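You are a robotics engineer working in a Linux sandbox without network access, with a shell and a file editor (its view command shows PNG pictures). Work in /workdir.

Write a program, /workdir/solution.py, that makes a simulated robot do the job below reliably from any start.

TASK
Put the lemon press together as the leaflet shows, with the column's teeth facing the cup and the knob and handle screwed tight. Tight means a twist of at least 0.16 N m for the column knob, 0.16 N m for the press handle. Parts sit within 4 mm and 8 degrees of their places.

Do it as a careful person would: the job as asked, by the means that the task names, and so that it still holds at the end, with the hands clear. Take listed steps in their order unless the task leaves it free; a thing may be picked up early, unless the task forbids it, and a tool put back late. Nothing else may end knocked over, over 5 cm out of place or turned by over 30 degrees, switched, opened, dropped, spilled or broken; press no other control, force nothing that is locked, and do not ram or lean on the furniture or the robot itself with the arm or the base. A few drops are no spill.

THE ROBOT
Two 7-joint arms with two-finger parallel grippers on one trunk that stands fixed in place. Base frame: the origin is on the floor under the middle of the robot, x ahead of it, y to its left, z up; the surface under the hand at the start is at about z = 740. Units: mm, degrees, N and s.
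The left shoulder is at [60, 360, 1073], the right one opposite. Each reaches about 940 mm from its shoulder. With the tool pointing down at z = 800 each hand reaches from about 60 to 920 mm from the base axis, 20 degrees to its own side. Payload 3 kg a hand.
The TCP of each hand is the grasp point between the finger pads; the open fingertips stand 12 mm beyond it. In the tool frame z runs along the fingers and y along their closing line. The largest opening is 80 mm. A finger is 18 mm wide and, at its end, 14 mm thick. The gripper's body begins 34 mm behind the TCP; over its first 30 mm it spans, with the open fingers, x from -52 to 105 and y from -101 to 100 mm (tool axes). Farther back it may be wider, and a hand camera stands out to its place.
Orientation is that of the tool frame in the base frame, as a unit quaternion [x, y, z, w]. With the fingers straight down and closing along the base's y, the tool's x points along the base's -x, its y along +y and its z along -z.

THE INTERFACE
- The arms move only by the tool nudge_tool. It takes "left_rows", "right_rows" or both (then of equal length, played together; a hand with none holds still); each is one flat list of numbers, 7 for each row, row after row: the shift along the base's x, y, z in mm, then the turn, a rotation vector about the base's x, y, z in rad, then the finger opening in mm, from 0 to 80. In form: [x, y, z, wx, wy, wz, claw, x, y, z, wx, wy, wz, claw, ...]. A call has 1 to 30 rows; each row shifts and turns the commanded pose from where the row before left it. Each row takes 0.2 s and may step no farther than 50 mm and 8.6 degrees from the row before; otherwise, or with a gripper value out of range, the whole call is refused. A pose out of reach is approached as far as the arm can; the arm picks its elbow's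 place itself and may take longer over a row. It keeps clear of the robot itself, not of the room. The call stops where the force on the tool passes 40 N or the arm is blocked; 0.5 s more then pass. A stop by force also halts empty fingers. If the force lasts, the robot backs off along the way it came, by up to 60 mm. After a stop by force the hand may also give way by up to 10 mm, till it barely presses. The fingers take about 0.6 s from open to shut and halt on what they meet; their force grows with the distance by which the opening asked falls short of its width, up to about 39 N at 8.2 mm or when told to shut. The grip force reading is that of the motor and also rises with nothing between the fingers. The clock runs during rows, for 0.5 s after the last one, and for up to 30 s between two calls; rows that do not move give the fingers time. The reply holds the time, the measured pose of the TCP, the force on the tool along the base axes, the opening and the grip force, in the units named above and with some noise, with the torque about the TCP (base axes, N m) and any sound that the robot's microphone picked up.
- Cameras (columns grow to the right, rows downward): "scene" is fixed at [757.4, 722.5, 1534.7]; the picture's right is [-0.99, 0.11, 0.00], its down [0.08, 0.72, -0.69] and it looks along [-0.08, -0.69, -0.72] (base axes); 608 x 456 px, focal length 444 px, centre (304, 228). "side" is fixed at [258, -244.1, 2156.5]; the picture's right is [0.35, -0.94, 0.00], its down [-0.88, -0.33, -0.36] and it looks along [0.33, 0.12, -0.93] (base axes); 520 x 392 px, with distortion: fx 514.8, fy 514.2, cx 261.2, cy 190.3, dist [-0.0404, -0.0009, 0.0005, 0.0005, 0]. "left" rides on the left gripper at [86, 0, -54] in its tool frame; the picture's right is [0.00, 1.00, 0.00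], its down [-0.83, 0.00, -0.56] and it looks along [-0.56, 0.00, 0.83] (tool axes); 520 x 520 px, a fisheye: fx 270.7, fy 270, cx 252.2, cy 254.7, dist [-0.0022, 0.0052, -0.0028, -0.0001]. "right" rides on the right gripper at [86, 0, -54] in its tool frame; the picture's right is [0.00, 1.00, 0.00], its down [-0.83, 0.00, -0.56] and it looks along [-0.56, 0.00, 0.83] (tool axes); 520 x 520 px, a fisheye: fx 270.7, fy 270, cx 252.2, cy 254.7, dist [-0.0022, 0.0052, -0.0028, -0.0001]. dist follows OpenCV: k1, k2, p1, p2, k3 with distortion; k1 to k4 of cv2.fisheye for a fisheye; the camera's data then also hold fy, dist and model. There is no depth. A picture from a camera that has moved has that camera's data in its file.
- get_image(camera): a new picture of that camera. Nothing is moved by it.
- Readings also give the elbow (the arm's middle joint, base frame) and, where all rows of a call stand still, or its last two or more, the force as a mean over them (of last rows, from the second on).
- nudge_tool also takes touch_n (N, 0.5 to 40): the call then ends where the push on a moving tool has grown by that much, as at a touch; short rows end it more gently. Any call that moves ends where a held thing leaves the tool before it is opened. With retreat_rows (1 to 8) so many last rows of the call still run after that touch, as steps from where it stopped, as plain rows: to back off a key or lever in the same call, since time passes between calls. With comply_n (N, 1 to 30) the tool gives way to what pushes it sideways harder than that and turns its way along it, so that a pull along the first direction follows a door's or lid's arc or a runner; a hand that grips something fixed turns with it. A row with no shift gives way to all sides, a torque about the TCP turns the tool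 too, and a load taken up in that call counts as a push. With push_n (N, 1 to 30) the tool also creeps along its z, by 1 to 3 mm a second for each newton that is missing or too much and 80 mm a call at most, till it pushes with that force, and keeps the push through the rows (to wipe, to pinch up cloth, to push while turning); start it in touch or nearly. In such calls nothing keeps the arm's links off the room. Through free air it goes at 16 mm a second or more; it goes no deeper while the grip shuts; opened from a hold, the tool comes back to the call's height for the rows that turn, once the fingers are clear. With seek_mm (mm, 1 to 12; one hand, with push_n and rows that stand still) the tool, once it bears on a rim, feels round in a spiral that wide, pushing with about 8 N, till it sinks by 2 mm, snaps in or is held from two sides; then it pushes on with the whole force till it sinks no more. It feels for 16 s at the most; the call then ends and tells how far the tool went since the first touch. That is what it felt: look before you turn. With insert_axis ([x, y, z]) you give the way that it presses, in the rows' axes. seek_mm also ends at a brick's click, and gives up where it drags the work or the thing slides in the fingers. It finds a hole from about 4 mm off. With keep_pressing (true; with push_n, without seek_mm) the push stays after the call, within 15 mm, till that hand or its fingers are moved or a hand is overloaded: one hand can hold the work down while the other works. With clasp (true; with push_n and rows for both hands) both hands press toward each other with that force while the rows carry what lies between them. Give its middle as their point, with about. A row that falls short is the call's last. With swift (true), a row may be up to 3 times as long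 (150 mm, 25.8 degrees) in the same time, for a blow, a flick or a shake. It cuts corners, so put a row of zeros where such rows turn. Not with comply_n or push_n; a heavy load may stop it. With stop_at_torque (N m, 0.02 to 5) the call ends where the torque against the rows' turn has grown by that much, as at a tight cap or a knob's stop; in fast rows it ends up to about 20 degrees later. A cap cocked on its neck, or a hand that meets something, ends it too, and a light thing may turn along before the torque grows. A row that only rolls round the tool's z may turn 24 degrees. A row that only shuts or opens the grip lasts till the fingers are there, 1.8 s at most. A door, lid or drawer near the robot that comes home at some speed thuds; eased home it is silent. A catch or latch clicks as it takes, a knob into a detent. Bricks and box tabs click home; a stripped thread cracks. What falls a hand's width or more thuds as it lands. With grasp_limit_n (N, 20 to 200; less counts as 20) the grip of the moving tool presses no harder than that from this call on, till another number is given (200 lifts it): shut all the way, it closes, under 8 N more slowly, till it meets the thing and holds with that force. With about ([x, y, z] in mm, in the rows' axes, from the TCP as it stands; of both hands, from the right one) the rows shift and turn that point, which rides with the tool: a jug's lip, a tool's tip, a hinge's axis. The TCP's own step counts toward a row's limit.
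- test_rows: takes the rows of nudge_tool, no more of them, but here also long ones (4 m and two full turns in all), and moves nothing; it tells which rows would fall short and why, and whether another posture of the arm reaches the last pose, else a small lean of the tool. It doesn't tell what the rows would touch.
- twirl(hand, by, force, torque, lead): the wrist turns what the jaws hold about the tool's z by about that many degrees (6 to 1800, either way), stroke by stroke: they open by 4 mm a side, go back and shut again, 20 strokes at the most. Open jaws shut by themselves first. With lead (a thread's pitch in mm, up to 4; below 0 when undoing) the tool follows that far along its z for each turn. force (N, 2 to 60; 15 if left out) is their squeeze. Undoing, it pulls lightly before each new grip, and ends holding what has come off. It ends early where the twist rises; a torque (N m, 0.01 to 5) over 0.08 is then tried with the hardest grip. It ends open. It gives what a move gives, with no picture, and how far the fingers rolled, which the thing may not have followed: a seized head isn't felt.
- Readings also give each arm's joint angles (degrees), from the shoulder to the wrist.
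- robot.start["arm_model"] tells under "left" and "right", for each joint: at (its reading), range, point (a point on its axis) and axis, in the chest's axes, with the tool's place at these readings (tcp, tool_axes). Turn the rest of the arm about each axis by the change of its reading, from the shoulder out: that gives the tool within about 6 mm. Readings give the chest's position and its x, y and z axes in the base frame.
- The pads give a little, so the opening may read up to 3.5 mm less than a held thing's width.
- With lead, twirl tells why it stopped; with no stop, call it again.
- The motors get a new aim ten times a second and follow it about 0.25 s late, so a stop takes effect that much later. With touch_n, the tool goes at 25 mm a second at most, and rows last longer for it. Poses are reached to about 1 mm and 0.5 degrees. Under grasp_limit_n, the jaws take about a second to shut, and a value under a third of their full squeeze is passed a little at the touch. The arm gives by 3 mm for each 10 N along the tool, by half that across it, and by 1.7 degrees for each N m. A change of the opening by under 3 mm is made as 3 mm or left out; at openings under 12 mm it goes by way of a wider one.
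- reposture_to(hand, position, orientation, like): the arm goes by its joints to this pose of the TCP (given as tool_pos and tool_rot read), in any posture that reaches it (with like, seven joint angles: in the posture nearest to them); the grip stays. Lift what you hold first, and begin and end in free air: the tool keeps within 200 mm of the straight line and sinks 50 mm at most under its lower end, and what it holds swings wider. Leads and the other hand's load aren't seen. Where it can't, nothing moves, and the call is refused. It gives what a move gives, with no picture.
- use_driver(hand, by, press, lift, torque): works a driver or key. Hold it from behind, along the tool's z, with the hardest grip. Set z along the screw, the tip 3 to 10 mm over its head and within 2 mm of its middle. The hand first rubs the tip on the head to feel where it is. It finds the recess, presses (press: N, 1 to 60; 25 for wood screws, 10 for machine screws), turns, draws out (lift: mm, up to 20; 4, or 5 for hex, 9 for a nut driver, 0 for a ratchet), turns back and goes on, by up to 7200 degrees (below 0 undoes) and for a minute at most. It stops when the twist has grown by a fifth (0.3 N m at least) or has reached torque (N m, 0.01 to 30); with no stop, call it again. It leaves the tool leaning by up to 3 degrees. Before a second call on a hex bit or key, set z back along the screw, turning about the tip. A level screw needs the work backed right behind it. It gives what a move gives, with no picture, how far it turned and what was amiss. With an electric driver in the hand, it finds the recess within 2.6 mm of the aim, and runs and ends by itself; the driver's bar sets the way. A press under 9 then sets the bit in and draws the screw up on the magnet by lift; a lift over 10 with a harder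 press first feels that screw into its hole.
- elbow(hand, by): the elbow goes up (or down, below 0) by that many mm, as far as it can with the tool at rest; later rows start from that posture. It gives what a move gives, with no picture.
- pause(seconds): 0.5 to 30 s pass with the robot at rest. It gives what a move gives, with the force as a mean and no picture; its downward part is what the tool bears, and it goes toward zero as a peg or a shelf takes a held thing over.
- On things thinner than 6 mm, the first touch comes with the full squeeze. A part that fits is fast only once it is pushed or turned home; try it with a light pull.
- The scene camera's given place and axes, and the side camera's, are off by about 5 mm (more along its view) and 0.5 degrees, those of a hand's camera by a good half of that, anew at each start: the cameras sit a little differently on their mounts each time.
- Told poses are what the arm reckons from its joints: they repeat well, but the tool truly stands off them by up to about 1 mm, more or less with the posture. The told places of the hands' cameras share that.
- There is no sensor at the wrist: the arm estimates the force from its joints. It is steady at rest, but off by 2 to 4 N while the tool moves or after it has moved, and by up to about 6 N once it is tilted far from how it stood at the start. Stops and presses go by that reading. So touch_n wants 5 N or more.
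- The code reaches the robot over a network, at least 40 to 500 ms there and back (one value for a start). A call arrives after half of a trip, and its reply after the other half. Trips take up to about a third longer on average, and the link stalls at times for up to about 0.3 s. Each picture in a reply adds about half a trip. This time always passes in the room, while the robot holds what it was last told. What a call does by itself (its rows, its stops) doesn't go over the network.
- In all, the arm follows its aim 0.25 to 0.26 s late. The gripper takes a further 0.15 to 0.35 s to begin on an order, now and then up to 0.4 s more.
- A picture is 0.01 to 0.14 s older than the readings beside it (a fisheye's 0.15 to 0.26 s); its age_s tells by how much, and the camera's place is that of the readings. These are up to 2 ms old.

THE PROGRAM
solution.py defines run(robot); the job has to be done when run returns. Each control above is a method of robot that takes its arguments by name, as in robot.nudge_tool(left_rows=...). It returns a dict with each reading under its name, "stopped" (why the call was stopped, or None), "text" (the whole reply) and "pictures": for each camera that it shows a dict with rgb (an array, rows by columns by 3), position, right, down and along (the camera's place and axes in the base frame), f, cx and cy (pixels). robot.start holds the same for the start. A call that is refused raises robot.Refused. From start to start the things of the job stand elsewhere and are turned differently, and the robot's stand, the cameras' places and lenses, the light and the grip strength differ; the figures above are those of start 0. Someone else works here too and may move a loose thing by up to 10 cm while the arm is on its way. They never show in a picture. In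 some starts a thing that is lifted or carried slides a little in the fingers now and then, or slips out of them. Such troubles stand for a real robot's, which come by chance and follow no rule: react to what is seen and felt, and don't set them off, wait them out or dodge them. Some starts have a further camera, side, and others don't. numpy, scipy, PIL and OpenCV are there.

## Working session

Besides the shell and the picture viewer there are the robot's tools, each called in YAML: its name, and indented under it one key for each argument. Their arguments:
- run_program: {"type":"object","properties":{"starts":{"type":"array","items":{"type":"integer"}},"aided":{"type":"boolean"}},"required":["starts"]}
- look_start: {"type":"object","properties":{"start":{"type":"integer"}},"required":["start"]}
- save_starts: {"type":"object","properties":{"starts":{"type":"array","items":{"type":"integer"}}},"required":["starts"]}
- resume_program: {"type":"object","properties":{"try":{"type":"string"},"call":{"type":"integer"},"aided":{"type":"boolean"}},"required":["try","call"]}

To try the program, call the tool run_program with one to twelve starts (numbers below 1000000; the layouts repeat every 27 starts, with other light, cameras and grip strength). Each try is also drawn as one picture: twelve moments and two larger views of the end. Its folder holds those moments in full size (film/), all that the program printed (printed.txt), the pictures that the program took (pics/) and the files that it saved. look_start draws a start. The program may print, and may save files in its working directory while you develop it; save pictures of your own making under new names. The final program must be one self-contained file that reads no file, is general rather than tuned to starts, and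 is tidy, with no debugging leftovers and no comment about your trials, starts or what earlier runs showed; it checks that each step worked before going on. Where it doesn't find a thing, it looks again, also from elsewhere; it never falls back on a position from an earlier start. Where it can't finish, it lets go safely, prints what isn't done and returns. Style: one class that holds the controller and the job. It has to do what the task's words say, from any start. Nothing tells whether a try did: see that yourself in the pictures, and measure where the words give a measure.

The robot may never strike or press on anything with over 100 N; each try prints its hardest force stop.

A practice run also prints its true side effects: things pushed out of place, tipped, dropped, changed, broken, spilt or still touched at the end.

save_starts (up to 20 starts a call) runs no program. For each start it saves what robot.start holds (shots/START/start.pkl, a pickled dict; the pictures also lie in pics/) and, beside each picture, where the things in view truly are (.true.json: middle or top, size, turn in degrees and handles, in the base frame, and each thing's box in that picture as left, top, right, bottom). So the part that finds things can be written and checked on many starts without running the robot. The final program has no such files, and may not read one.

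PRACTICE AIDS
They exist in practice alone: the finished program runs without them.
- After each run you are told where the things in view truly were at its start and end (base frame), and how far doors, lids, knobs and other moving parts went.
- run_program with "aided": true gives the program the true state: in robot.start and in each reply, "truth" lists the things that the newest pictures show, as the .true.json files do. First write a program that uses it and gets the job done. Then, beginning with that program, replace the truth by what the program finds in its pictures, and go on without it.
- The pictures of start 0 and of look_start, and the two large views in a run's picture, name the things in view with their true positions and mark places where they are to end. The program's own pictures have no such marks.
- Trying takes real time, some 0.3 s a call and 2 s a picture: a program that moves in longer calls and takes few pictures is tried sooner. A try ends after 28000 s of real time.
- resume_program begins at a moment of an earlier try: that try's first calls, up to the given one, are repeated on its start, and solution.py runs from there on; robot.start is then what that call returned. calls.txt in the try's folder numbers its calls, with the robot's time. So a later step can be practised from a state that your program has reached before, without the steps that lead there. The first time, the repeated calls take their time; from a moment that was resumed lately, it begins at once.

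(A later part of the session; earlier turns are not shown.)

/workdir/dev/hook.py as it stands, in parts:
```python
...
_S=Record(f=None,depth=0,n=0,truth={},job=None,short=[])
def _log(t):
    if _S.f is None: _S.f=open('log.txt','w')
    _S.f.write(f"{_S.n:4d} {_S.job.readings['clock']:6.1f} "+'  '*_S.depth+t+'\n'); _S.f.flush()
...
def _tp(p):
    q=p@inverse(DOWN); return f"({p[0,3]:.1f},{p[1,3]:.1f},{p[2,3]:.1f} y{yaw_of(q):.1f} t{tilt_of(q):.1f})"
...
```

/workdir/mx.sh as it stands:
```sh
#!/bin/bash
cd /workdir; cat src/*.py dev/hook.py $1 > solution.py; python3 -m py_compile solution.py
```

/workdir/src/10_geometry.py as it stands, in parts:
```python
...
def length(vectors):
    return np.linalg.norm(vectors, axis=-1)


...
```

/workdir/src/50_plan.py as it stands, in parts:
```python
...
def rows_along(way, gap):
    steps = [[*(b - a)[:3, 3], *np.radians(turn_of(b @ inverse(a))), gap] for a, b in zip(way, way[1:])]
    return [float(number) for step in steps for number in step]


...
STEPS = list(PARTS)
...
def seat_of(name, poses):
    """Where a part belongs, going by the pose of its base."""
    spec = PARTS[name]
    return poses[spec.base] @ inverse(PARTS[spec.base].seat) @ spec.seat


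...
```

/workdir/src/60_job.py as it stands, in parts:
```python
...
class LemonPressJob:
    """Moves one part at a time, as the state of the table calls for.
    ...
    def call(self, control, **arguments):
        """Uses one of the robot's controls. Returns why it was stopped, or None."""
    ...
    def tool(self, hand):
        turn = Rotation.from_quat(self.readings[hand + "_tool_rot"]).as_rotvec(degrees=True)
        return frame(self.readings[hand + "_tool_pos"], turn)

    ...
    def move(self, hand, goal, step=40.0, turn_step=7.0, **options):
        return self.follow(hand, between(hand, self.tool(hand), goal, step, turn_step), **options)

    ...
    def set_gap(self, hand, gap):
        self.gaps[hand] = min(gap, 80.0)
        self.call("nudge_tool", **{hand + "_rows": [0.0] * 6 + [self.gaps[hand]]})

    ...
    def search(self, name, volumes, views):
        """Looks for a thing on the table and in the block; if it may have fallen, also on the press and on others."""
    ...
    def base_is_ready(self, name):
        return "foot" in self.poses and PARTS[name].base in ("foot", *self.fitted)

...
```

```bash
cd /workdir; cat dev/x3.py; python3 - <<'E'
import re,glob
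for f in sorted(glob.glob('runs/0[345]*/log.txt')):
    L=open(f).read().split('\n'); plan=None
    if int(f[5:8])<38 or f[5:8] in('042','044','045','046'): continue
    for i,l in enumerate(L):
        m=re.search(r'^ *(\d+) +([\d.]+) +> lift <(\w+) .*goal\(([-\d.]+),([-\d.]+),([-\d.]+)',l)
        if m: plan=m; 
        m=re.search(r'^ *(\d+) +([\d.]+) +\. nudge . \(([-\d.]+),([-\d.]+),([-\d.]+).*left the tool',l)
        if m and plan:
            d=((float(m[3])-float(plan[4]))**2+(float(m[4])-float(plan[5]))**2)**.5
            res=next((re.sub(' +',' ',x) for x in L[i:] if re.search(r'search '+plan[3]+' ',x)),'')
            res=re.search(r'= None(.*)',res)
            print(f[5:17],plan[3],'dt%.0f'%(float(m[2])-float(plan[2])),'calls',int(m[1])-int(plan[1]),'dist%.0f'%d,'z',m[5],res and re.sub(r'ERR\(.*?\)','',res[1]))
E
```

```text
# ===== recovery drill: open the fingers on purpose during a carry
_DROP={}
def PREP(J):
    r=np.random.default_rng(int(abs(sum(J.robot.start['left_tool_pos'])*10+J.robot.start['pictures']['left']['rgb'].sum())))
    for n in r.choice(STEPS[1:],_NDROP,replace=False): _DROP[str(n)]=r.uniform(1,19)
    print('drill',{k:round(v) for k,v in _DROP.items()})
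_NDROP=3
_follow=LemonPressJob.follow
def _f(self,hand,way,**o):
    h=self.held
    if h and h.name in _DROP and not o and self.gaps[hand]==0 and _tb.extract_stack()[-3].name not in('roll',):
        k=int(_DROP[h.name]/0.2)
        if k>=len(way)+3: _DROP[h.name]-=0.2*(len(way)+3)
        else:
            del _DROP[h.name]; way=list(way[:min(k+4,27)]); g=min(80,self.readings[hand+'_finger_gap']+12)
            rows=np.array(rows_along(way+[way[-1]]*4,0.0)).reshape(-1,7); rows[max(len(way)-3,0):,6]=g
            self.call('nudge_tool',**{hand+'_rows':rows.ravel().tolist()})
            t=_tp(self.tool(hand)); _log(f'DRILL {h.name} {t}'); _S.short.append(f'DRILL {h.name}@{_S.n}')
            self.set_gap(hand,0)
            return self.move(hand,way[-1])
    return _follow(self,hand,way,**o)
LemonPressJob.follow=_f
038_start36/ cup dt7 calls 4 dist195 z 859.6  
039_start46/ column dt16 calls 8 dist51 z 1005.1  (550.1,-114.5,748.0 y-22.9 t67.1)  truetilt 67 z734.0 cpu65
039_start50/ cup dt3 calls 3 dist487 z 839.3  (755.6,454.2,739.5 y-0.0 t0.0)  truetilt 0 z740.0 cpu4
039_start50/ strainer dt3 calls 3 dist174 z 847.5  (747.7,-180.3,740.6 y0.0 t0.0)  truetilt 0 z740.0 cpu15
040_start52/ column dt2 calls 1 dist306 z 960.5  (678.7,372.5,740.0 y1.7 t0.0)  truetilt 0 z740.0 cpu39
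040_start53/ column dt15 calls 5 dist394 z 956.9  (700.1,491.9,748.0 y94.4 t86.0)  truetilt 86 z735.0 cpu46
040_start53/ column dt6 calls 4 dist81 z 836.9  (651.0,465.9,749.2 y-157.7 t85.9)  truetilt 86 z735.0 cpu40
040_start53/ column dt5 calls 3 dist387 z 974.1  (653.8,449.0,740.5 y-46.4 t0.0)  truetilt 0 z740.0 cpu43
040_start53/ spring dt4 calls 3 dist280 z 829.6  (902.1,201.1,740.1 y-0.0 t0.0)  truetilt 0 z740.0 cpu9
040_start53/ head dt6 calls 4 dist122 z 960.3  (683.0,-106.7,740.1 y-173.4 t0.0)  truetilt 0 z740.0 cpu74
040_start53/ handle dt17 calls 5 dist3 z 878.6  (632.9,291.0,740.4 y0.0 t0.0)  truetilt 0 z740.0 cpu7
040_start53/ head dt2 calls 1 dist253 z 799.8  (720.3,-191.3,740.0 y136.1 t0.0)  truetilt 0 z740.0 cpu35
040_start57/ foot dt6 calls 4 dist1 z 824.7  (709.9,25.4,739.9 y-84.3 t0.0)  truetilt 0 z740.0 cpu14
041_start61/ column dt3 calls 1 dist454 z 961.5  (718.3,482.2,758.7 y-156.4 t93.1)  truetilt 93 z734.0 cpu52
041_start62/ arm dt5 calls 3 dist141 z 816.5  (716.0,283.0,739.9 y-3.7 t0.0)  truetilt 0 z740.0 cpu74
041_start66/ foot dt2 calls 1 dist23 z 824.7  (655.3,12.7,740.2 y87.9 t0.0)  truetilt 0 z740.0 cpu15
041_start67/ arm dt29 calls 15 dist95 z 974.3  cpu146
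041_start68/ knob dt8 calls 4 dist83 z 941.2  (750.1,-54.3,758.3 y119.9 t177.9)  truetilt 0 z740.0 cpu6
041_start71/ spring dt4 calls 3 dist347 z 830.4  (898.8,186.9,740.0 y0.0 t0.0)  truetilt 0 z740.0 cpu13
043_start76/ funnel dt6 calls 4 dist247 z 846.1  (659.5,-212.2,751.1 y174.7 t47.8)  truetilt 48 z697.0 cpu68
043_start82/ foot dt5 calls 3 dist35 z 825.9  (774.7,87.0,739.8 y-98.9 t0.0)  truetilt 0 z740.0 cpu6
043_start82/ cup dt6 calls 4 dist93 z 838.2  (654.4,298.8,764.8 y131.1 t74.1)  truetilt 74 z729.0 cpu34
043_start82/ cup dt7 calls 4 dist31 z 836.8  (633.5,174.8,752.3 y-169.1 t0.5)  truetilt 0 z752.0 cpu23
047_start84/ funnel dt2 calls 1 dist380 z 807.2  (710.4,-309.4,740.1 y-49.9 t0.2)  truetilt 0 z740.0 cpu39
047_start85/ spring dt7 calls 4 dist149 z 854.4  (779.3,172.7,739.9 y0.0 t0.0)  truetilt 0 z740.0 cpu4
047_start85/ handle dt5 calls 3 dist94 z 1050.5  (729.1,96.4,739.9 y0.0 t0.0)  truetilt 0 z740.0 cpu9
047_start86/ column dt2 calls 1 dist351 z 967.2  (884.3,266.6,747.3 y4.5 t0.7)  truetilt 0 z746.0 cpu19
047_start86/ arm dt6 calls 4 dist143 z 892.2  (637.6,43.3,744.5 y-41.3 t11.9)  truetilt 12 z734.0 cpu92
047_start87/ knob dt6 calls 4 dist192 z 815.0  (779.2,-184.1,740.0 y0.0 t0.0)  truetilt 0 z740.0 cpu5
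047_start89/ cup dt12 calls 8 dist1 z 858.8  (694.0,-29.7,754.0 y-0.0 t9.8)  truetilt 10 z749.0 cpu16
047_start89/ spring dt3 calls 3 dist147 z 830.1  (822.7,98.6,740.1 y-0.0 t0.0)  truetilt 0 z740.0 cpu5
047_start93/ spring dt1 calls 1 dist242 z 795.3  (783.5,-152.4,740.1 y0.0 t0.0)  truetilt 0 z740.0 cpu5
047_start93/ handle dt4 calls 3 dist381 z 920.2  (730.7,425.6,740.2 y-0.0 t0.0)  truetilt 0 z740.0 cpu8
049_start101 cup dt4 calls 3 dist386 z 837.9  (629.4,383.9,767.2 y-82.0 t88.8)  truetilt 89 z731.0 cpu7
049_start101 cup dt37 calls 26 dist11 z 822.4 None
049_start101 funnel dt2 calls 1 dist320 z 807.3  (701.2,-297.7,740.1 y168.6 t0.2)  truetilt 0 z740.0 cpu189
049_start101 funnel dt4 calls 3 dist319 z 846.3  (598.6,-288.9,748.9 y-163.6 t43.4)  truetilt 46 z696.0 cpu53
049_start101 head dt4 calls 3 dist157 z 837.2  (672.4,-89.2,738.9 y-6.0 t0.0)  truetilt 0 z740.0 cpu99
049_start102 head dt4 calls 3 dist260 z 836.7  (740.9,-267.6,739.6 y130.7 t0.0)  truetilt 0 z740.0 cpu40
049_start102 knob dt7 calls 4 dist234 z 814.1  (683.2,-253.2,759.3 y134.3 t179.0)  truetilt 180 z740.0 cpu5
049_start97/ cup dt3 calls 3 dist431 z 838.8  (809.7,415.1,739.7 y-0.0 t0.0)  truetilt 0 z740.0 cpu7
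049_start97/ spring dt5 calls 4 dist239 z 830.2  (623.8,247.8,740.3 y0.0 t0.0)  truetilt 0 z740.0 cpu6
049_start97/ handle dt5 calls 4 dist187 z 916.1  (722.3,172.9,740.2 y-0.0 t0.0)  truetilt 0 z740.0 cpu8
049_start98/ cup dt5 calls 4 dist301 z 836.8  (614.9,403.0,766.3 y133.6 t88.6)  truetilt 89 z735.0 cpu7
050_start111 cup dt13 calls 8 dist0 z 855.9  (631.7,11.8,751.4 y-100.0 t0.6)  truetilt 0 z752.0 cpu8
050_start111 column dt6 calls 4 dist145 z 974.8  (724.9,178.5,740.0 y-35.8 t0.0)  truetilt 0 z740.0 cpu26
050_start112 cup dt9 calls 4 dist25 z 866.9  (642.2,73.1,752.3 y-42.5 t26.2)  truetilt 26 z735.0 cpu24
050_start112 cup dt12 calls 9 dist2 z 814.1  cpu24
050_start116 cup dt4 calls 3 dist455 z 886.0  (789.1,481.4,766.2 y116.6 t88.2)  truetilt 89 z738.0 cpu8
```

```bash
cd /workdir; cat > dev/x8.py <<'E'

# ===== recovery drill: open the fingers on purpose above the press
_DROP={}
def PREP(J):
    global _R
    r=_R=np.random.default_rng(int(abs(sum(J.robot.start['left_tool_pos'])*10+J.robot.start['pictures']['left']['rgb'].sum())))
    for n in r.choice(STEPS[1:],3,replace=False): _DROP[str(n)]=int(r.integers(0,4))
    print('drill',_DROP)
_follow=LemonPressJob.follow
def _f(self,hand,way,**o):
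    h=self.held
    if h and h.name in _DROP and not o and self.gaps[hand]==0 and _tb.extract_stack()[-3].name not in('roll',) and self.base_is_ready(h.name) \
            and length((self.tool(hand)@h.pose-seat_of(h.name,self.poses))[:2,3])<70:
        if _DROP[h.name]>0: _DROP[h.name]-=1
        else:
            del _DROP[h.name]; way=list(way[:int(_R.integers(2,len(way)+1))][:24]); g=min(80,self.readings[hand+'_finger_gap']+12)
            rows=np.array(rows_along(way+[way[-1]]*4,0.0)).reshape(-1,7); rows[max(len(way)-3,0):,6]=g
            self.call('nudge_tool',**{hand+'_rows':rows.ravel().tolist()})
            t=_tp(self.tool(hand)); _log(f'DRILL {h.name} {t}'); _S.short.append(f'DRILL {h.name}@{_S.n}')
            self.set_gap(hand,0)
            return self.move(hand,way[-1])
    return _follow(self,hand,way,**o)
LemonPressJob.follow=_f
E
./mx.sh dev/x8.py
```

```text
(no output)
```

run_program:
  starts: [120,121,122,123,124,125,126,127,128,129,130,131]
  aided: true

```text
start 120: the program ran to its end; ended at 1094 s after 571 calls; force stops 0; side effects: none; picture: runs/051_start120/film.png
truly, at the start (base frame, mm): press foot middle [701.0, 13.0, 776.0], turned 88.0 degrees; juice cup middle [893.0, 206.0, 766.0], turned 26.0 degrees; toothed column middle [771.0, 294.0, 847.0], turned 7.0 degrees; ring arm middle [637.0, 270.0, 753.0], turned -153.0 degrees; juice funnel middle [660.0, -370.0, 764.0], turned -3.0 degrees; strainer cone middle [791.0, -374.0, 758.0], turned 13.0 degrees; return spring middle [871.0, -9.0, 758.0], turned 169.0 degrees; press head middle [699.0, -216.0, 763.0], turned 78.0 degrees; column knob middle [725.0, -110.0, 750.0], turned 113.0 degrees; press handle middle [780.0, 220.0, 833.0],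 turned -83.0 degrees; drying block middle [776.0, 260.0, 764.0], turned -83.0 degrees
truly, at the end (base frame, mm): press foot middle [685.0, 41.0, 776.0], turned -160.0 degrees; juice cup middle [677.0, 65.0, 778.0], turned -58.0 degrees; toothed column middle [701.0, -1.0, 853.0], turned -160.0 degrees; ring arm middle [684.0, 45.0, 848.0], turned -160.0 degrees; juice funnel middle [666.0, 61.0, 836.0], turned -159.0 degrees; strainer cone middle [677.0, 67.0, 867.0], turned 61.0 degrees; return spring middle [701.0, -1.0, 880.0], turned 145.0 degrees; press head middle [677.0, 37.0, 920.0], turned -160.0 degrees; column knob middle [971.0, -106.0, 758.0], turned -104.0 degrees; press handle middle [706.0, 400.0, 797.0], turned -30.0 degrees
drill {'knob': 0, 'strainer': 0, 'handle': 0}
Looking again: the foot is not where it was.
Looking again: the strainer slipped out of the fingers.
Looking again: the knob slipped out of the fingers.
Stopped: the cameras did not find the knob. Not fitted: knob, handle.
calls 571 wall 2054s aside:spring | aside:foot | !!@54 | aside:foot | aside:handle | DRILL strainer@314 | !!@319 | DRILL knob@485 | !!@490 | !!@571

start 121: the program ran to its end; ended at 820 s after 421 calls; force stops 0; side effects: press cradle on the floor; picture: runs/051_start121/film.png
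truly, at the start (base frame, mm): press foot middle [704.0, 13.0, 776.0], turned 98.0 degrees; juice cup middle [915.0, 216.0, 766.0], turned 153.0 degrees; toothed column middle [789.0, 272.0, 847.0], turned -8.0 degrees; ring arm middle [649.0, 204.0, 753.0], turned -18.0 degrees; juice funnel middle [657.0, -393.0, 764.0], turned -101.0 degrees; strainer cone middle [783.0, -132.0, 758.0], turned 9.0 degrees; return spring middle [731.0, 373.0, 758.0], turned -38.0 degrees; press head middle [657.0, -215.0, 763.0], turned 176.0 degrees; column knob middle [793.0, -287.0, 750.0], turned -90.0 degrees; press handle middle [778.0, 198.0, 833.0], turned -98.0 degrees; drying block middle [784.0, 237.0, 764.0], turned -98.0 degrees
truly, at the end (base frame, mm): press foot middle [658.0, 29.0, 776.0], turned -100.0 degrees; juice cup middle [634.0, 34.0, 778.0], turned 159.0 degrees; toothed column middle [703.0, 21.0, 853.0], turned -100.0 degrees; ring arm middle [309.0, -49.0, 8.0], turned 176.0 degrees; juice funnel middle [657.0, -393.0, 764.0], turned -101.0 degrees; strainer cone middle [783.0, -132.0, 758.0], turned 9.0 degrees; return spring middle [731.0, 373.0, 758.0], turned -38.0 degrees; press head middle [657.0, -215.0, 763.0], turned 176.0 degrees; column knob middle [793.0, -287.0, 750.0], turned -90.0 degrees; press handle middle [654.0, 450.0, 797.0], turned -90.0 degrees
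drill {'head': 0, 'column': 2, 'cup': 3}
Looking again: the foot is not where it was.
Looking again: the column slipped out of the fingers.
Looking again: the arm slipped out of the fingers.
Looking again: the arm slipped out of the fingers.
Looking again: the arm slipped out of the fingers.
Stopped: the cameras did not find the arm. Not fitted: arm, funnel, strainer, spring, head, knob, handle.
calls 421 wall 3126s aside:foot | !!@25 | aside:foot | aside:handle | aside:column | DRILL cup@153 | DRILL column@194 | !!@199 | !!@244 | !!@292 | !!@338 | !!@421

start 122: the program ran to its end; ended at 455 s after 246 calls; force stops 0; side effects: press cradle on the floor; picture: runs/051_start122/film.png
truly, at the start (base frame, mm): press foot middle [736.0, 68.0, 776.0], turned -90.0 degrees; juice cup middle [814.0, 487.0, 766.0], turned 170.0 degrees; toothed column middle [859.0, 368.0, 847.0], turned 35.0 degrees; ring arm middle [685.0, 313.0, 753.0], turned -82.0 degrees; juice funnel middle [688.0, -341.0, 764.0], turned -148.0 degrees; strainer cone middle [900.0, 184.0, 758.0], turned -177.0 degrees; return spring middle [755.0, 196.0, 758.0], turned 34.0 degrees; press head middle [693.0, -138.0, 763.0], turned 123.0 degrees; column knob middle [811.0, -267.0, 750.0], turned -94.0 degrees; press handle middle [903.0, 306.0, 833.0], turned -55.0 degrees
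truly, at the end (base frame, mm): press foot middle [656.0, 29.0, 776.0], turned -100.0 degrees; juice cup middle [631.0, 34.0, 778.0], turned 130.0 degrees; toothed column middle [700.0, 22.0, 853.0], turned -100.0 degrees; ring arm middle [499.0, 222.0, 13.0], turned -28.0 degrees; juice funnel middle [688.0, -341.0, 764.0], turned -148.0 degrees; strainer cone middle [900.0, 184.0, 758.0], turned -177.0 degrees; return spring middle [755.0, 196.0, 758.0], turned 34.0 degrees; press head middle [693.0, -138.0, 763.0], turned 123.0 degrees; column knob middle [811.0, -267.0, 750.0], turned -94.0 degrees; press handle middle [903.0, 306.0, 833.0], turned -55.0 degrees
drill {'arm': 1, 'knob': 0, 'funnel': 1}
Looking again: the arm slipped out of the fingers.
Stopped: the cameras did not find the arm. Not fitted: arm, funnel, strainer, spring, head, knob, handle.
calls 246 wall 2719s aside:foot | DRILL arm@145 | !!@150 | !!@246

start 123: the program ran to its end; ended at 1641 s after 830 calls; force stops 0; side effects: none; picture: runs/051_start123/film.png
truly, at the start (base frame, mm): press foot middle [912.0, 135.0, 776.0], turned 94.0 degrees; juice cup middle [802.0, 472.0, 766.0], turned 58.0 degrees; toothed column middle [805.0, 365.0, 847.0], turned 0.0 degrees; ring arm middle [670.0, 281.0, 753.0], turned 101.0 degrees; juice funnel middle [641.0, -291.0, 764.0], turned 37.0 degrees; strainer cone middle [774.0, -235.0, 758.0], turned 13.0 degrees; return spring middle [652.0, 162.0, 758.0], turned -12.0 degrees; press head middle [716.0, -31.0, 763.0], turned -164.0 degrees; column knob middle [593.0, 116.0, 750.0], turned -21.0 degrees; press handle middle [805.0, 290.0, 833.0], turned -90.0 degrees
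truly, at the end (base frame, mm): press foot middle [674.0, 35.0, 776.0], turned -40.0 degrees; juice cup middle [658.0, 16.0, 778.0], turned 18.0 degrees; toothed column middle [702.0, 68.0, 853.0], turned -40.0 degrees; ring arm middle [671.0, 31.0, 848.0], turned -40.0 degrees; juice funnel middle [667.0, 8.0, 836.0], turned -40.0 degrees; strainer cone middle [658.0, 15.0, 867.0], turned 16.0 degrees; return spring middle [701.0, 67.0, 880.0], turned -20.0 degrees; press head middle [682.0, 29.0, 920.0], turned -40.0 degrees; column knob middle [702.0, 68.0, 952.0], turned -61.0 degrees; press handle middle [731.0, -240.0, 797.0], turned 171.0 degrees
drill {'handle': 2, 'knob': 1, 'column': 0}
Looking again: the knob slipped out of the fingers.
Looking again: the handle slipped out of the fingers.
Looking again: the handle slipped out of the fingers.
Looking again: the right hand was held up on its way.
Looking again: the right hand was held up on its way.
Looking again: the right hand was held up on its way.
Looking again: the right hand was held up on its way.
Looking again: the right hand was held up on its way.
Looking again: the right hand was held up on its way.
Looking again: the right hand was held up on its way.
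Looking again: the right hand was held up on its way.
Looking again: the right hand was held up on its way.
Stopped: there is no way to fit the handle. Not fitted: handle.
calls 830 wall 2516s aside:head | aside:foot | DRILL column@152 | DRILL knob@408 | !!@413 | DRILL handle@665 | !!@674 | !!@728 | aside:handle | STOP@780:the arm was blocked (forea | !!@781 | aside:handle | STOP@792:the arm was blocked (forea | !!@793 | aside:handle | STOP@796:the arm was blocked (forea | !!@797 | aside:handle | STOP@800:the arm was blocked (forea | !!@801 | aside:handle | STOP@804:the arm was blocked (forea | !!@805 | aside:handle | STOP@808:the arm was blocked (forea | !!@809 | aside:handle | STOP@812:the arm was blocked; the c | !!@813 | aside:handle | STOP@816:the arm was blocked; the c | !!@817 | aside:handle | STOP@820:the arm was blocked (hand  | !!@821 | aside:handle | STOP@823:the arm wa

start 124: the program ran to its end; ended at 589 s after 294 calls; force stops 0; side effects: none; picture: runs/051_start124/film.png
truly, at the start (base frame, mm): press foot middle [733.0, -21.0, 776.0], turned -92.0 degrees; juice cup middle [827.0, 407.0, 766.0], turned 22.0 degrees; toothed column middle [909.0, 234.0, 847.0], turned -29.0 degrees; ring arm middle [710.0, 227.0, 753.0], turned 81.0 degrees; juice funnel middle [663.0, -433.0, 764.0], turned -25.0 degrees; strainer cone middle [796.0, -435.0, 758.0], turned 91.0 degrees; return spring middle [586.0, 338.0, 758.0], turned -70.0 degrees; press head middle [745.0, -246.0, 763.0], turned -17.0 degrees; column knob middle [661.0, -124.0, 750.0], turned -117.0 degrees; press handle middle [872.0, 168.0, 833.0], turned -119.0 degrees; drying block middle [892.0, 204.0, 764.0], turned -119.0 degrees
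truly, at the end (base frame, mm): press foot middle [679.0, 8.0, 776.0], turned -100.0 degrees; juice cup middle [655.0, 12.0, 778.0], turned -19.0 degrees; toothed column middle [722.0, 0.0, 853.0], turned -100.0 degrees; ring arm middle [674.0, 9.0, 848.0], turned -100.0 degrees; juice funnel middle [640.0, 3.0, 855.0], turned -101.0 degrees; strainer cone middle [796.0, -435.0, 758.0], turned 91.0 degrees; return spring middle [586.0, 338.0, 758.0], turned -70.0 degrees; press head middle [745.0, -246.0, 763.0], turned -17.0 degrees; column knob middle [661.0, -124.0, 750.0], turned -117.0 degrees; press handle middle [872.0, 168.0, 833.0], turned -119.0 degrees
drill {'spring': 3, 'funnel': 1, 'knob': 0}
Looking again: the funnel slipped out of the fingers.
Stopped: the cameras did not find the funnel. Not fitted: funnel, strainer, spring, head, knob, handle.
calls 294 wall 3248s aside:foot | DRILL funnel@209 | !!@214 | !!@294

start 125: the program ran to its end; ended at 452 s after 232 calls; force stops 0; side effects: none; picture: runs/051_start125/film.png
truly, at the start (base frame, mm): press foot middle [720.0, 50.0, 776.0], turned -88.0 degrees; juice cup middle [646.0, 465.0, 766.0], turned -146.0 degrees; toothed column middle [789.0, 328.0, 847.0], turned -5.0 degrees; ring arm middle [652.0, 227.0, 753.0], turned -159.0 degrees; juice funnel middle [692.0, -388.0, 764.0], turned 70.0 degrees; strainer cone middle [782.0, -140.0, 758.0], turned 73.0 degrees; return spring middle [910.0, 203.0, 758.0], turned 68.0 degrees; press head middle [643.0, -112.0, 763.0], turned -25.0 degrees; column knob middle [683.0, -243.0, 750.0], turned -57.0 degrees; press handle middle [782.0, 253.0, 833.0], turned -95.0 degrees; tap arm middle [630.0, 930.0,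 750.0], turned -82.0 degrees; fountain lid middle [715.0, 830.0, 758.0], turned -90.0 degrees
truly, at the end (base frame, mm): press foot middle [656.0, 35.0, 776.0], turned -80.0 degrees; juice cup middle [631.0, 30.0, 778.0], turned 175.0 degrees; toothed column middle [701.0, 43.0, 853.0], turned -79.0 degrees; ring arm middle [602.0, 27.0, 755.0], turned -78.0 degrees; juice funnel middle [692.0, -388.0, 764.0], turned 70.0 degrees; strainer cone middle [782.0, -140.0, 758.0], turned 73.0 degrees; return spring middle [910.0, 203.0, 758.0], turned 68.0 degrees; press head middle [643.0, -112.0, 763.0], turned -25.0 degrees; column knob middle [683.0, -243.0, 750.0], turned -57.0 degrees; press handle middle [782.0, 253.0, 833.0], turned -95.0 degrees
drill {'strainer': 2, 'funnel': 3, 'arm': 2}
Looking again: the arm slipped out of the fingers.
Stopped: the cameras did not find the arm. Not fitted: arm, funnel, strainer, spring, head, knob, handle.
calls 232 wall 2756s aside:foot | DRILL arm@145 | !!@150 | !!@232

start 126: the program ran to its end; ended at 1223 s after 584 calls; force stops 0; side effects: press head on the floor; picture: runs/051_start126/film.png
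truly, at the start (base frame, mm): press foot middle [757.0, 133.0, 776.0], turned -62.0 degrees; juice cup middle [801.0, 505.0, 766.0], turned 54.0 degrees; toothed column middle [813.0, 366.0, 847.0], turned 0.0 degrees; ring arm middle [673.0, 356.0, 753.0], turned 96.0 degrees; juice funnel middle [642.0, -288.0, 764.0], turned 84.0 degrees; strainer cone middle [810.0, -73.0, 758.0], turned -22.0 degrees; return spring middle [920.0, 312.0, 758.0], turned 54.0 degrees; press head middle [671.0, -69.0, 763.0], turned 43.0 degrees; column knob middle [789.0, -358.0, 750.0], turned 92.0 degrees; press handle middle [813.0, 291.0, 833.0], turned -90.0 degrees; drying block middle [813.0, 331.0, 764.0], turned -90.0 degrees
truly, at the end (base frame, mm): press foot middle [657.0, 111.0, 776.0], turned 180.0 degrees; juice cup middle [658.0, 138.0, 780.0], turned -124.0 degrees; toothed column middle [657.0, 67.0, 853.0], turned 180.0 degrees; ring arm middle [657.0, 116.0, 848.0], turned 180.0 degrees; juice funnel middle [646.0, 135.0, 836.0], turned -180.0 degrees; strainer cone middle [658.0, 144.0, 841.0], turned 23.0 degrees; return spring middle [656.0, 68.0, 880.0], turned 45.0 degrees; press head middle [162.0, 108.0, 62.0], turned 177.0 degrees; column knob middle [789.0, -358.0, 750.0], turned 92.0 degrees; press handle middle [729.0, 476.0, 797.0], turned -90.0 degrees
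drill {'strainer': 2, 'handle': 2, 'head': 2}
Looking again: the cup slipped out of the fingers.
Looking again: the strainer slipped out of the fingers.
Looking again: the strainer slipped out of the fingers.
Looking again: the head slipped out of the fingers.
Stopped: the cameras did not find the head. Not fitted: head, knob, handle.
calls 584 wall 3168s aside:foot | !!@66 | !!@273 | DRILL strainer@323 | !!@328 | aside:handle | JOLT@487[ -1. -26. 167.] | DRILL head@487 | !!@492 | !!@584

start 127: the program ran to its end; ended at 1043 s after 560 calls; force stops 0; side effects: press head on the floor; picture: runs/051_start127/film.png
truly, at the start (base frame, mm): press foot middle [706.0, 72.0, 776.0], turned 68.0 degrees; juice cup middle [717.0, 510.0, 766.0], turned 21.0 degrees; toothed column middle [775.0, 330.0, 847.0], turned -8.0 degrees; ring arm middle [635.0, 280.0, 753.0], turned -160.0 degrees; juice funnel middle [763.0, -333.0, 764.0], turned 7.0 degrees; strainer cone middle [894.0, 125.0, 758.0], turned 31.0 degrees; return spring middle [904.0, 280.0, 758.0], turned -49.0 degrees; press head middle [786.0, -112.0, 763.0], turned 86.0 degrees; column knob middle [609.0, -60.0, 750.0], turned 116.0 degrees; press handle middle [764.0, 255.0, 833.0], turned -98.0 degrees; drying block middle [770.0, 295.0, 764.0], turned -98.0 degrees
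truly, at the end (base frame, mm): press foot middle [701.0, 89.0, 776.0], turned -180.0 degrees; juice cup middle [702.0, 114.0, 778.0], turned -9.0 degrees; toothed column middle [702.0, 45.0, 853.0], turned -180.0 degrees; ring arm middle [702.0, 94.0, 848.0], turned -180.0 degrees; juice funnel middle [691.0, 120.0, 836.0], turned 158.0 degrees; strainer cone middle [698.0, 124.0, 841.0], turned 89.0 degrees; return spring middle [702.0, 46.0, 880.0], turned -74.0 degrees; press head middle [709.0, 253.0, 23.0], turned 51.0 degrees; column knob middle [609.0, -60.0, 750.0], turned 116.0 degrees; press handle middle [764.0, 255.0, 833.0], turned -98.0 degrees
drill {'head': 1, 'cup': 2, 'knob': 3}
Looking again: the cup slipped out of the fingers.
Looking again: the column slipped out of the fingers.
Looking again: the head slipped out of the fingers.
Looking again: the head slipped out of the fingers.
Stopped: the cameras did not find the head. Not fitted: head, knob, handle.
calls 560 wall 3208s aside:strainer | aside:foot | DRILL cup@98 | !!@103 | !!@146 | !!@408 | JOLT@461[-23.  84. 131.] | DRILL head@461 | JOLT@462[ 0.  7. 34.] | !!@466 | !!@560

start 128: the program ran to its end; ended at 504 s after 233 calls; force stops 0; side effects: none; picture: runs/051_start128/film.png
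truly, at the start (base frame, mm): press foot middle [727.0, 48.0, 776.0], turned -91.0 degrees; juice cup middle [624.0, 420.0, 766.0], turned 75.0 degrees; toothed column middle [879.0, 243.0, 847.0], turned 7.0 degrees; ring arm middle [651.0, 212.0, 753.0], turned -34.0 degrees; juice funnel middle [704.0, -297.0, 764.0], turned 165.0 degrees; strainer cone middle [791.0, -170.0, 758.0], turned -99.0 degrees; return spring middle [781.0, 160.0, 758.0], turned 6.0 degrees; press head middle [679.0, -133.0, 763.0], turned -6.0 degrees; column knob middle [578.0, -94.0, 750.0], turned 86.0 degrees; press handle middle [888.0, 169.0, 833.0], turned -83.0 degrees; press leaflet middle [967.0, -230.0, 873.0], turned -90.0 degrees
truly, at the end (base frame, mm): press foot middle [678.0, 31.0, 776.0], turned -100.0 degrees; juice cup middle [653.0, 35.0, 778.0], turned 35.0 degrees; toothed column middle [723.0, 23.0, 853.0], turned -100.0 degrees; ring arm middle [689.0, 29.0, 871.0], turned -106.0 degrees; juice funnel middle [704.0, -297.0, 764.0], turned 165.0 degrees; strainer cone middle [791.0, -170.0, 758.0], turned -99.0 degrees; return spring middle [781.0, 160.0, 758.0], turned 6.0 degrees; press head middle [679.0, -133.0, 763.0], turned -6.0 degrees; column knob middle [578.0, -94.0, 750.0], turned 86.0 degrees; press handle middle [888.0, 169.0, 833.0], turned -83.0 degrees
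drill {'strainer': 0, 'arm': 2, 'funnel': 3}
Looking again: the arm slipped out of the fingers.
Stopped: the cameras did not find the arm. Not fitted: arm, funnel, strainer, spring, head, knob, handle.
calls 233 wall 2754s aside:foot | DRILL arm@146 | !!@151 | !!@233

start 129: the program ran to its end; ended at 1441 s after 761 calls; force stops 0; side effects: none; picture: runs/051_start129/film.png
truly, at the start (base frame, mm): press foot middle [665.0, -23.0, 776.0], turned 97.0 degrees; juice cup middle [625.0, 435.0, 766.0], turned 109.0 degrees; toothed column middle [790.0, 315.0, 847.0], turned 14.0 degrees; ring arm middle [625.0, 170.0, 753.0], turned 127.0 degrees; juice funnel middle [736.0, -497.0, 764.0], turned -39.0 degrees; strainer cone middle [838.0, 102.0, 758.0], turned -81.0 degrees; return spring middle [809.0, -68.0, 758.0], turned 139.0 degrees; press head middle [759.0, -236.0, 763.0], turned 138.0 degrees; column knob middle [634.0, -444.0, 750.0], turned 0.0 degrees; press handle middle [809.0, 242.0, 833.0], turned -76.0 degrees; press leaflet middle [969.0, -294.0, 873.0], turned -92.0 degrees; fountain lid middle [715.0, 780.0, 758.0], turned -90.0 degrees; tap arm middle [630.0, 880.0, 750.0], turned -82.0 degrees
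truly, at the end (base frame, mm): press foot middle [666.0, -22.0, 776.0], turned 97.0 degrees; juice cup middle [690.0, -20.0, 778.0], turned 71.0 degrees; toothed column middle [621.0, -28.0, 853.0], turned 96.0 degrees; ring arm middle [670.0, -22.0, 848.0], turned 97.0 degrees; juice funnel middle [689.0, -9.0, 837.0], turned 97.0 degrees; strainer cone middle [692.0, -20.0, 868.0], turned 150.0 degrees; return spring middle [621.0, -29.0, 880.0], turned 155.0 degrees; press head middle [663.0, -14.0, 920.0], turned 96.0 degrees; column knob middle [622.0, -27.0, 952.0], turned 99.0 degrees; press handle middle [619.0, 15.0, 991.0], turned -99.0 degrees
drill {'funnel': 2, 'column': 3, 'knob': 3}
Looking again: the column slipped out of the fingers.
Looking again: the funnel slipped out of the fingers.
Looking again: the knob is not where it was.
The press is put together.
calls 761 wall 2416s DRILL column@81 | !!@86 | aside:funnel | DRILL funnel@205 | !!@210 | !!@362 | DRILL knob@412

start 130: the program ran to its end; ended at 358 s after 184 calls; force stops 0; side effects: none; picture: runs/051_start130/film.png
truly, at the start (base frame, mm): press foot middle [696.0, 68.0, 776.0], turned -98.0 degrees; juice cup middle [919.0, 387.0, 766.0], turned -31.0 degrees; toothed column middle [809.0, 393.0, 847.0], turned -9.0 degrees; ring arm middle [645.0, 264.0, 753.0], turned 95.0 degrees; juice funnel middle [699.0, -330.0, 764.0], turned 141.0 degrees; strainer cone middle [820.0, -193.0, 758.0], turned 100.0 degrees; return spring middle [763.0, 198.0, 758.0], turned -127.0 degrees; press head middle [693.0, -113.0, 763.0], turned -86.0 degrees; column knob middle [629.0, -223.0, 750.0], turned 138.0 degrees; press handle middle [798.0, 319.0,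 833.0], turned -99.0 degrees; tap arm middle [630.0, 980.0, 750.0], turned -82.0 degrees; fountain lid middle [715.0, 880.0, 758.0], turned -90.0 degrees; parts block middle [815.0, 950.0, 751.0], turned -90.0 degrees
truly, at the end (base frame, mm): press foot middle [657.0, 51.0, 776.0], turned -100.0 degrees; juice cup middle [981.0, 442.0, 766.0], turned -27.0 degrees; toothed column middle [706.0, 476.0, 841.0], turned 0.0 degrees; ring arm middle [645.0, 264.0, 753.0], turned 95.0 degrees; juice funnel middle [699.0, -330.0, 764.0], turned 141.0 degrees; strainer cone middle [820.0, -193.0, 758.0], turned 100.0 degrees; return spring middle [763.0, 198.0, 758.0], turned -127.0 degrees; press head middle [693.0, -113.0, 763.0], turned -86.0 degrees; column knob middle [629.0, -223.0, 750.0], turned 138.0 degrees; press handle middle [705.0, 400.0, 797.0], turned -90.0 degrees
drill {'strainer': 0, 'column': 0, 'handle': 1}
Looking again: the cup is not where it was.
Stopped: there is no way to fit the cup. Not fitted: cup, column, arm, funnel, strainer, spring, head, knob, handle.
calls 184 wall 1013s aside:foot | aside:column | aside:handle | !!@111

start 131: the program ran to its end; ended at 1232 s after 502 calls; force stops 0; side effects: press cup on the floor; picture: runs/051_start131/film.png
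truly, at the start (base frame, mm): press foot middle [709.0, -20.0, 776.0], turned -86.0 degrees; juice cup middle [745.0, 462.0, 766.0], turned -81.0 degrees; toothed column middle [921.0, 232.0, 847.0], turned 19.0 degrees; ring arm middle [738.0, 191.0, 753.0], turned 34.0 degrees; juice funnel middle [642.0, -358.0, 764.0], turned 98.0 degrees; strainer cone middle [750.0, -184.0, 758.0], turned -18.0 degrees; return spring middle [829.0, 343.0, 758.0], turned -139.0 degrees; press head middle [616.0, -208.0, 763.0], turned -87.0 degrees; column knob middle [759.0, -301.0, 750.0], turned -161.0 degrees; press handle middle [945.0, 161.0, 833.0], turned -71.0 degrees; press leaflet middle [918.0, -196.0, 873.0], turned -89.0 degrees
truly, at the end (base frame, mm): press foot middle [709.0, -20.0, 776.0], turned -86.0 degrees; juice cup middle [337.0, 312.0, 26.0], turned -172.0 degrees; toothed column middle [703.0, 399.0, 841.0], turned 45.0 degrees; ring arm middle [738.0, 191.0, 753.0], turned 34.0 degrees; juice funnel middle [642.0, -358.0, 764.0], turned 98.0 degrees; strainer cone middle [750.0, -184.0, 758.0], turned -18.0 degrees; return spring middle [829.0, 343.0, 758.0], turned -139.0 degrees; press head middle [616.0, -208.0, 763.0], turned -87.0 degrees; column knob middle [759.0, -301.0, 750.0], turned -161.0 degrees; press handle middle [631.0, 126.0, 797.0], turned -60.0 degrees
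drill {'cup': 2, 'handle': 1, 'funnel': 2}
Looking again: the cup is not where it was.
Looking again: the cup slipped out of the fingers.
Looking again: the cup slipped out of the fingers.
Looking again: the fingers missed the cup.
Looking again: the cup is not where it was.
Looking again: the cup is not where it was.
Looking again: the cup is not where it was.
Looking again: the cup is not where it was.
Looking again: the cup is not where it was.
Stopped: there is no way to fit the cup. Not fitted: cup, column, arm, funnel, strainer, spring, head, knob, handle.
calls 502 wall 3131s !!@25 | !!@65 | !!@104 | aside:handle | aside:column | !!@196 | aside:column | !!@273 | !!@319 | !!@366 | !!@413 | !!@459
```

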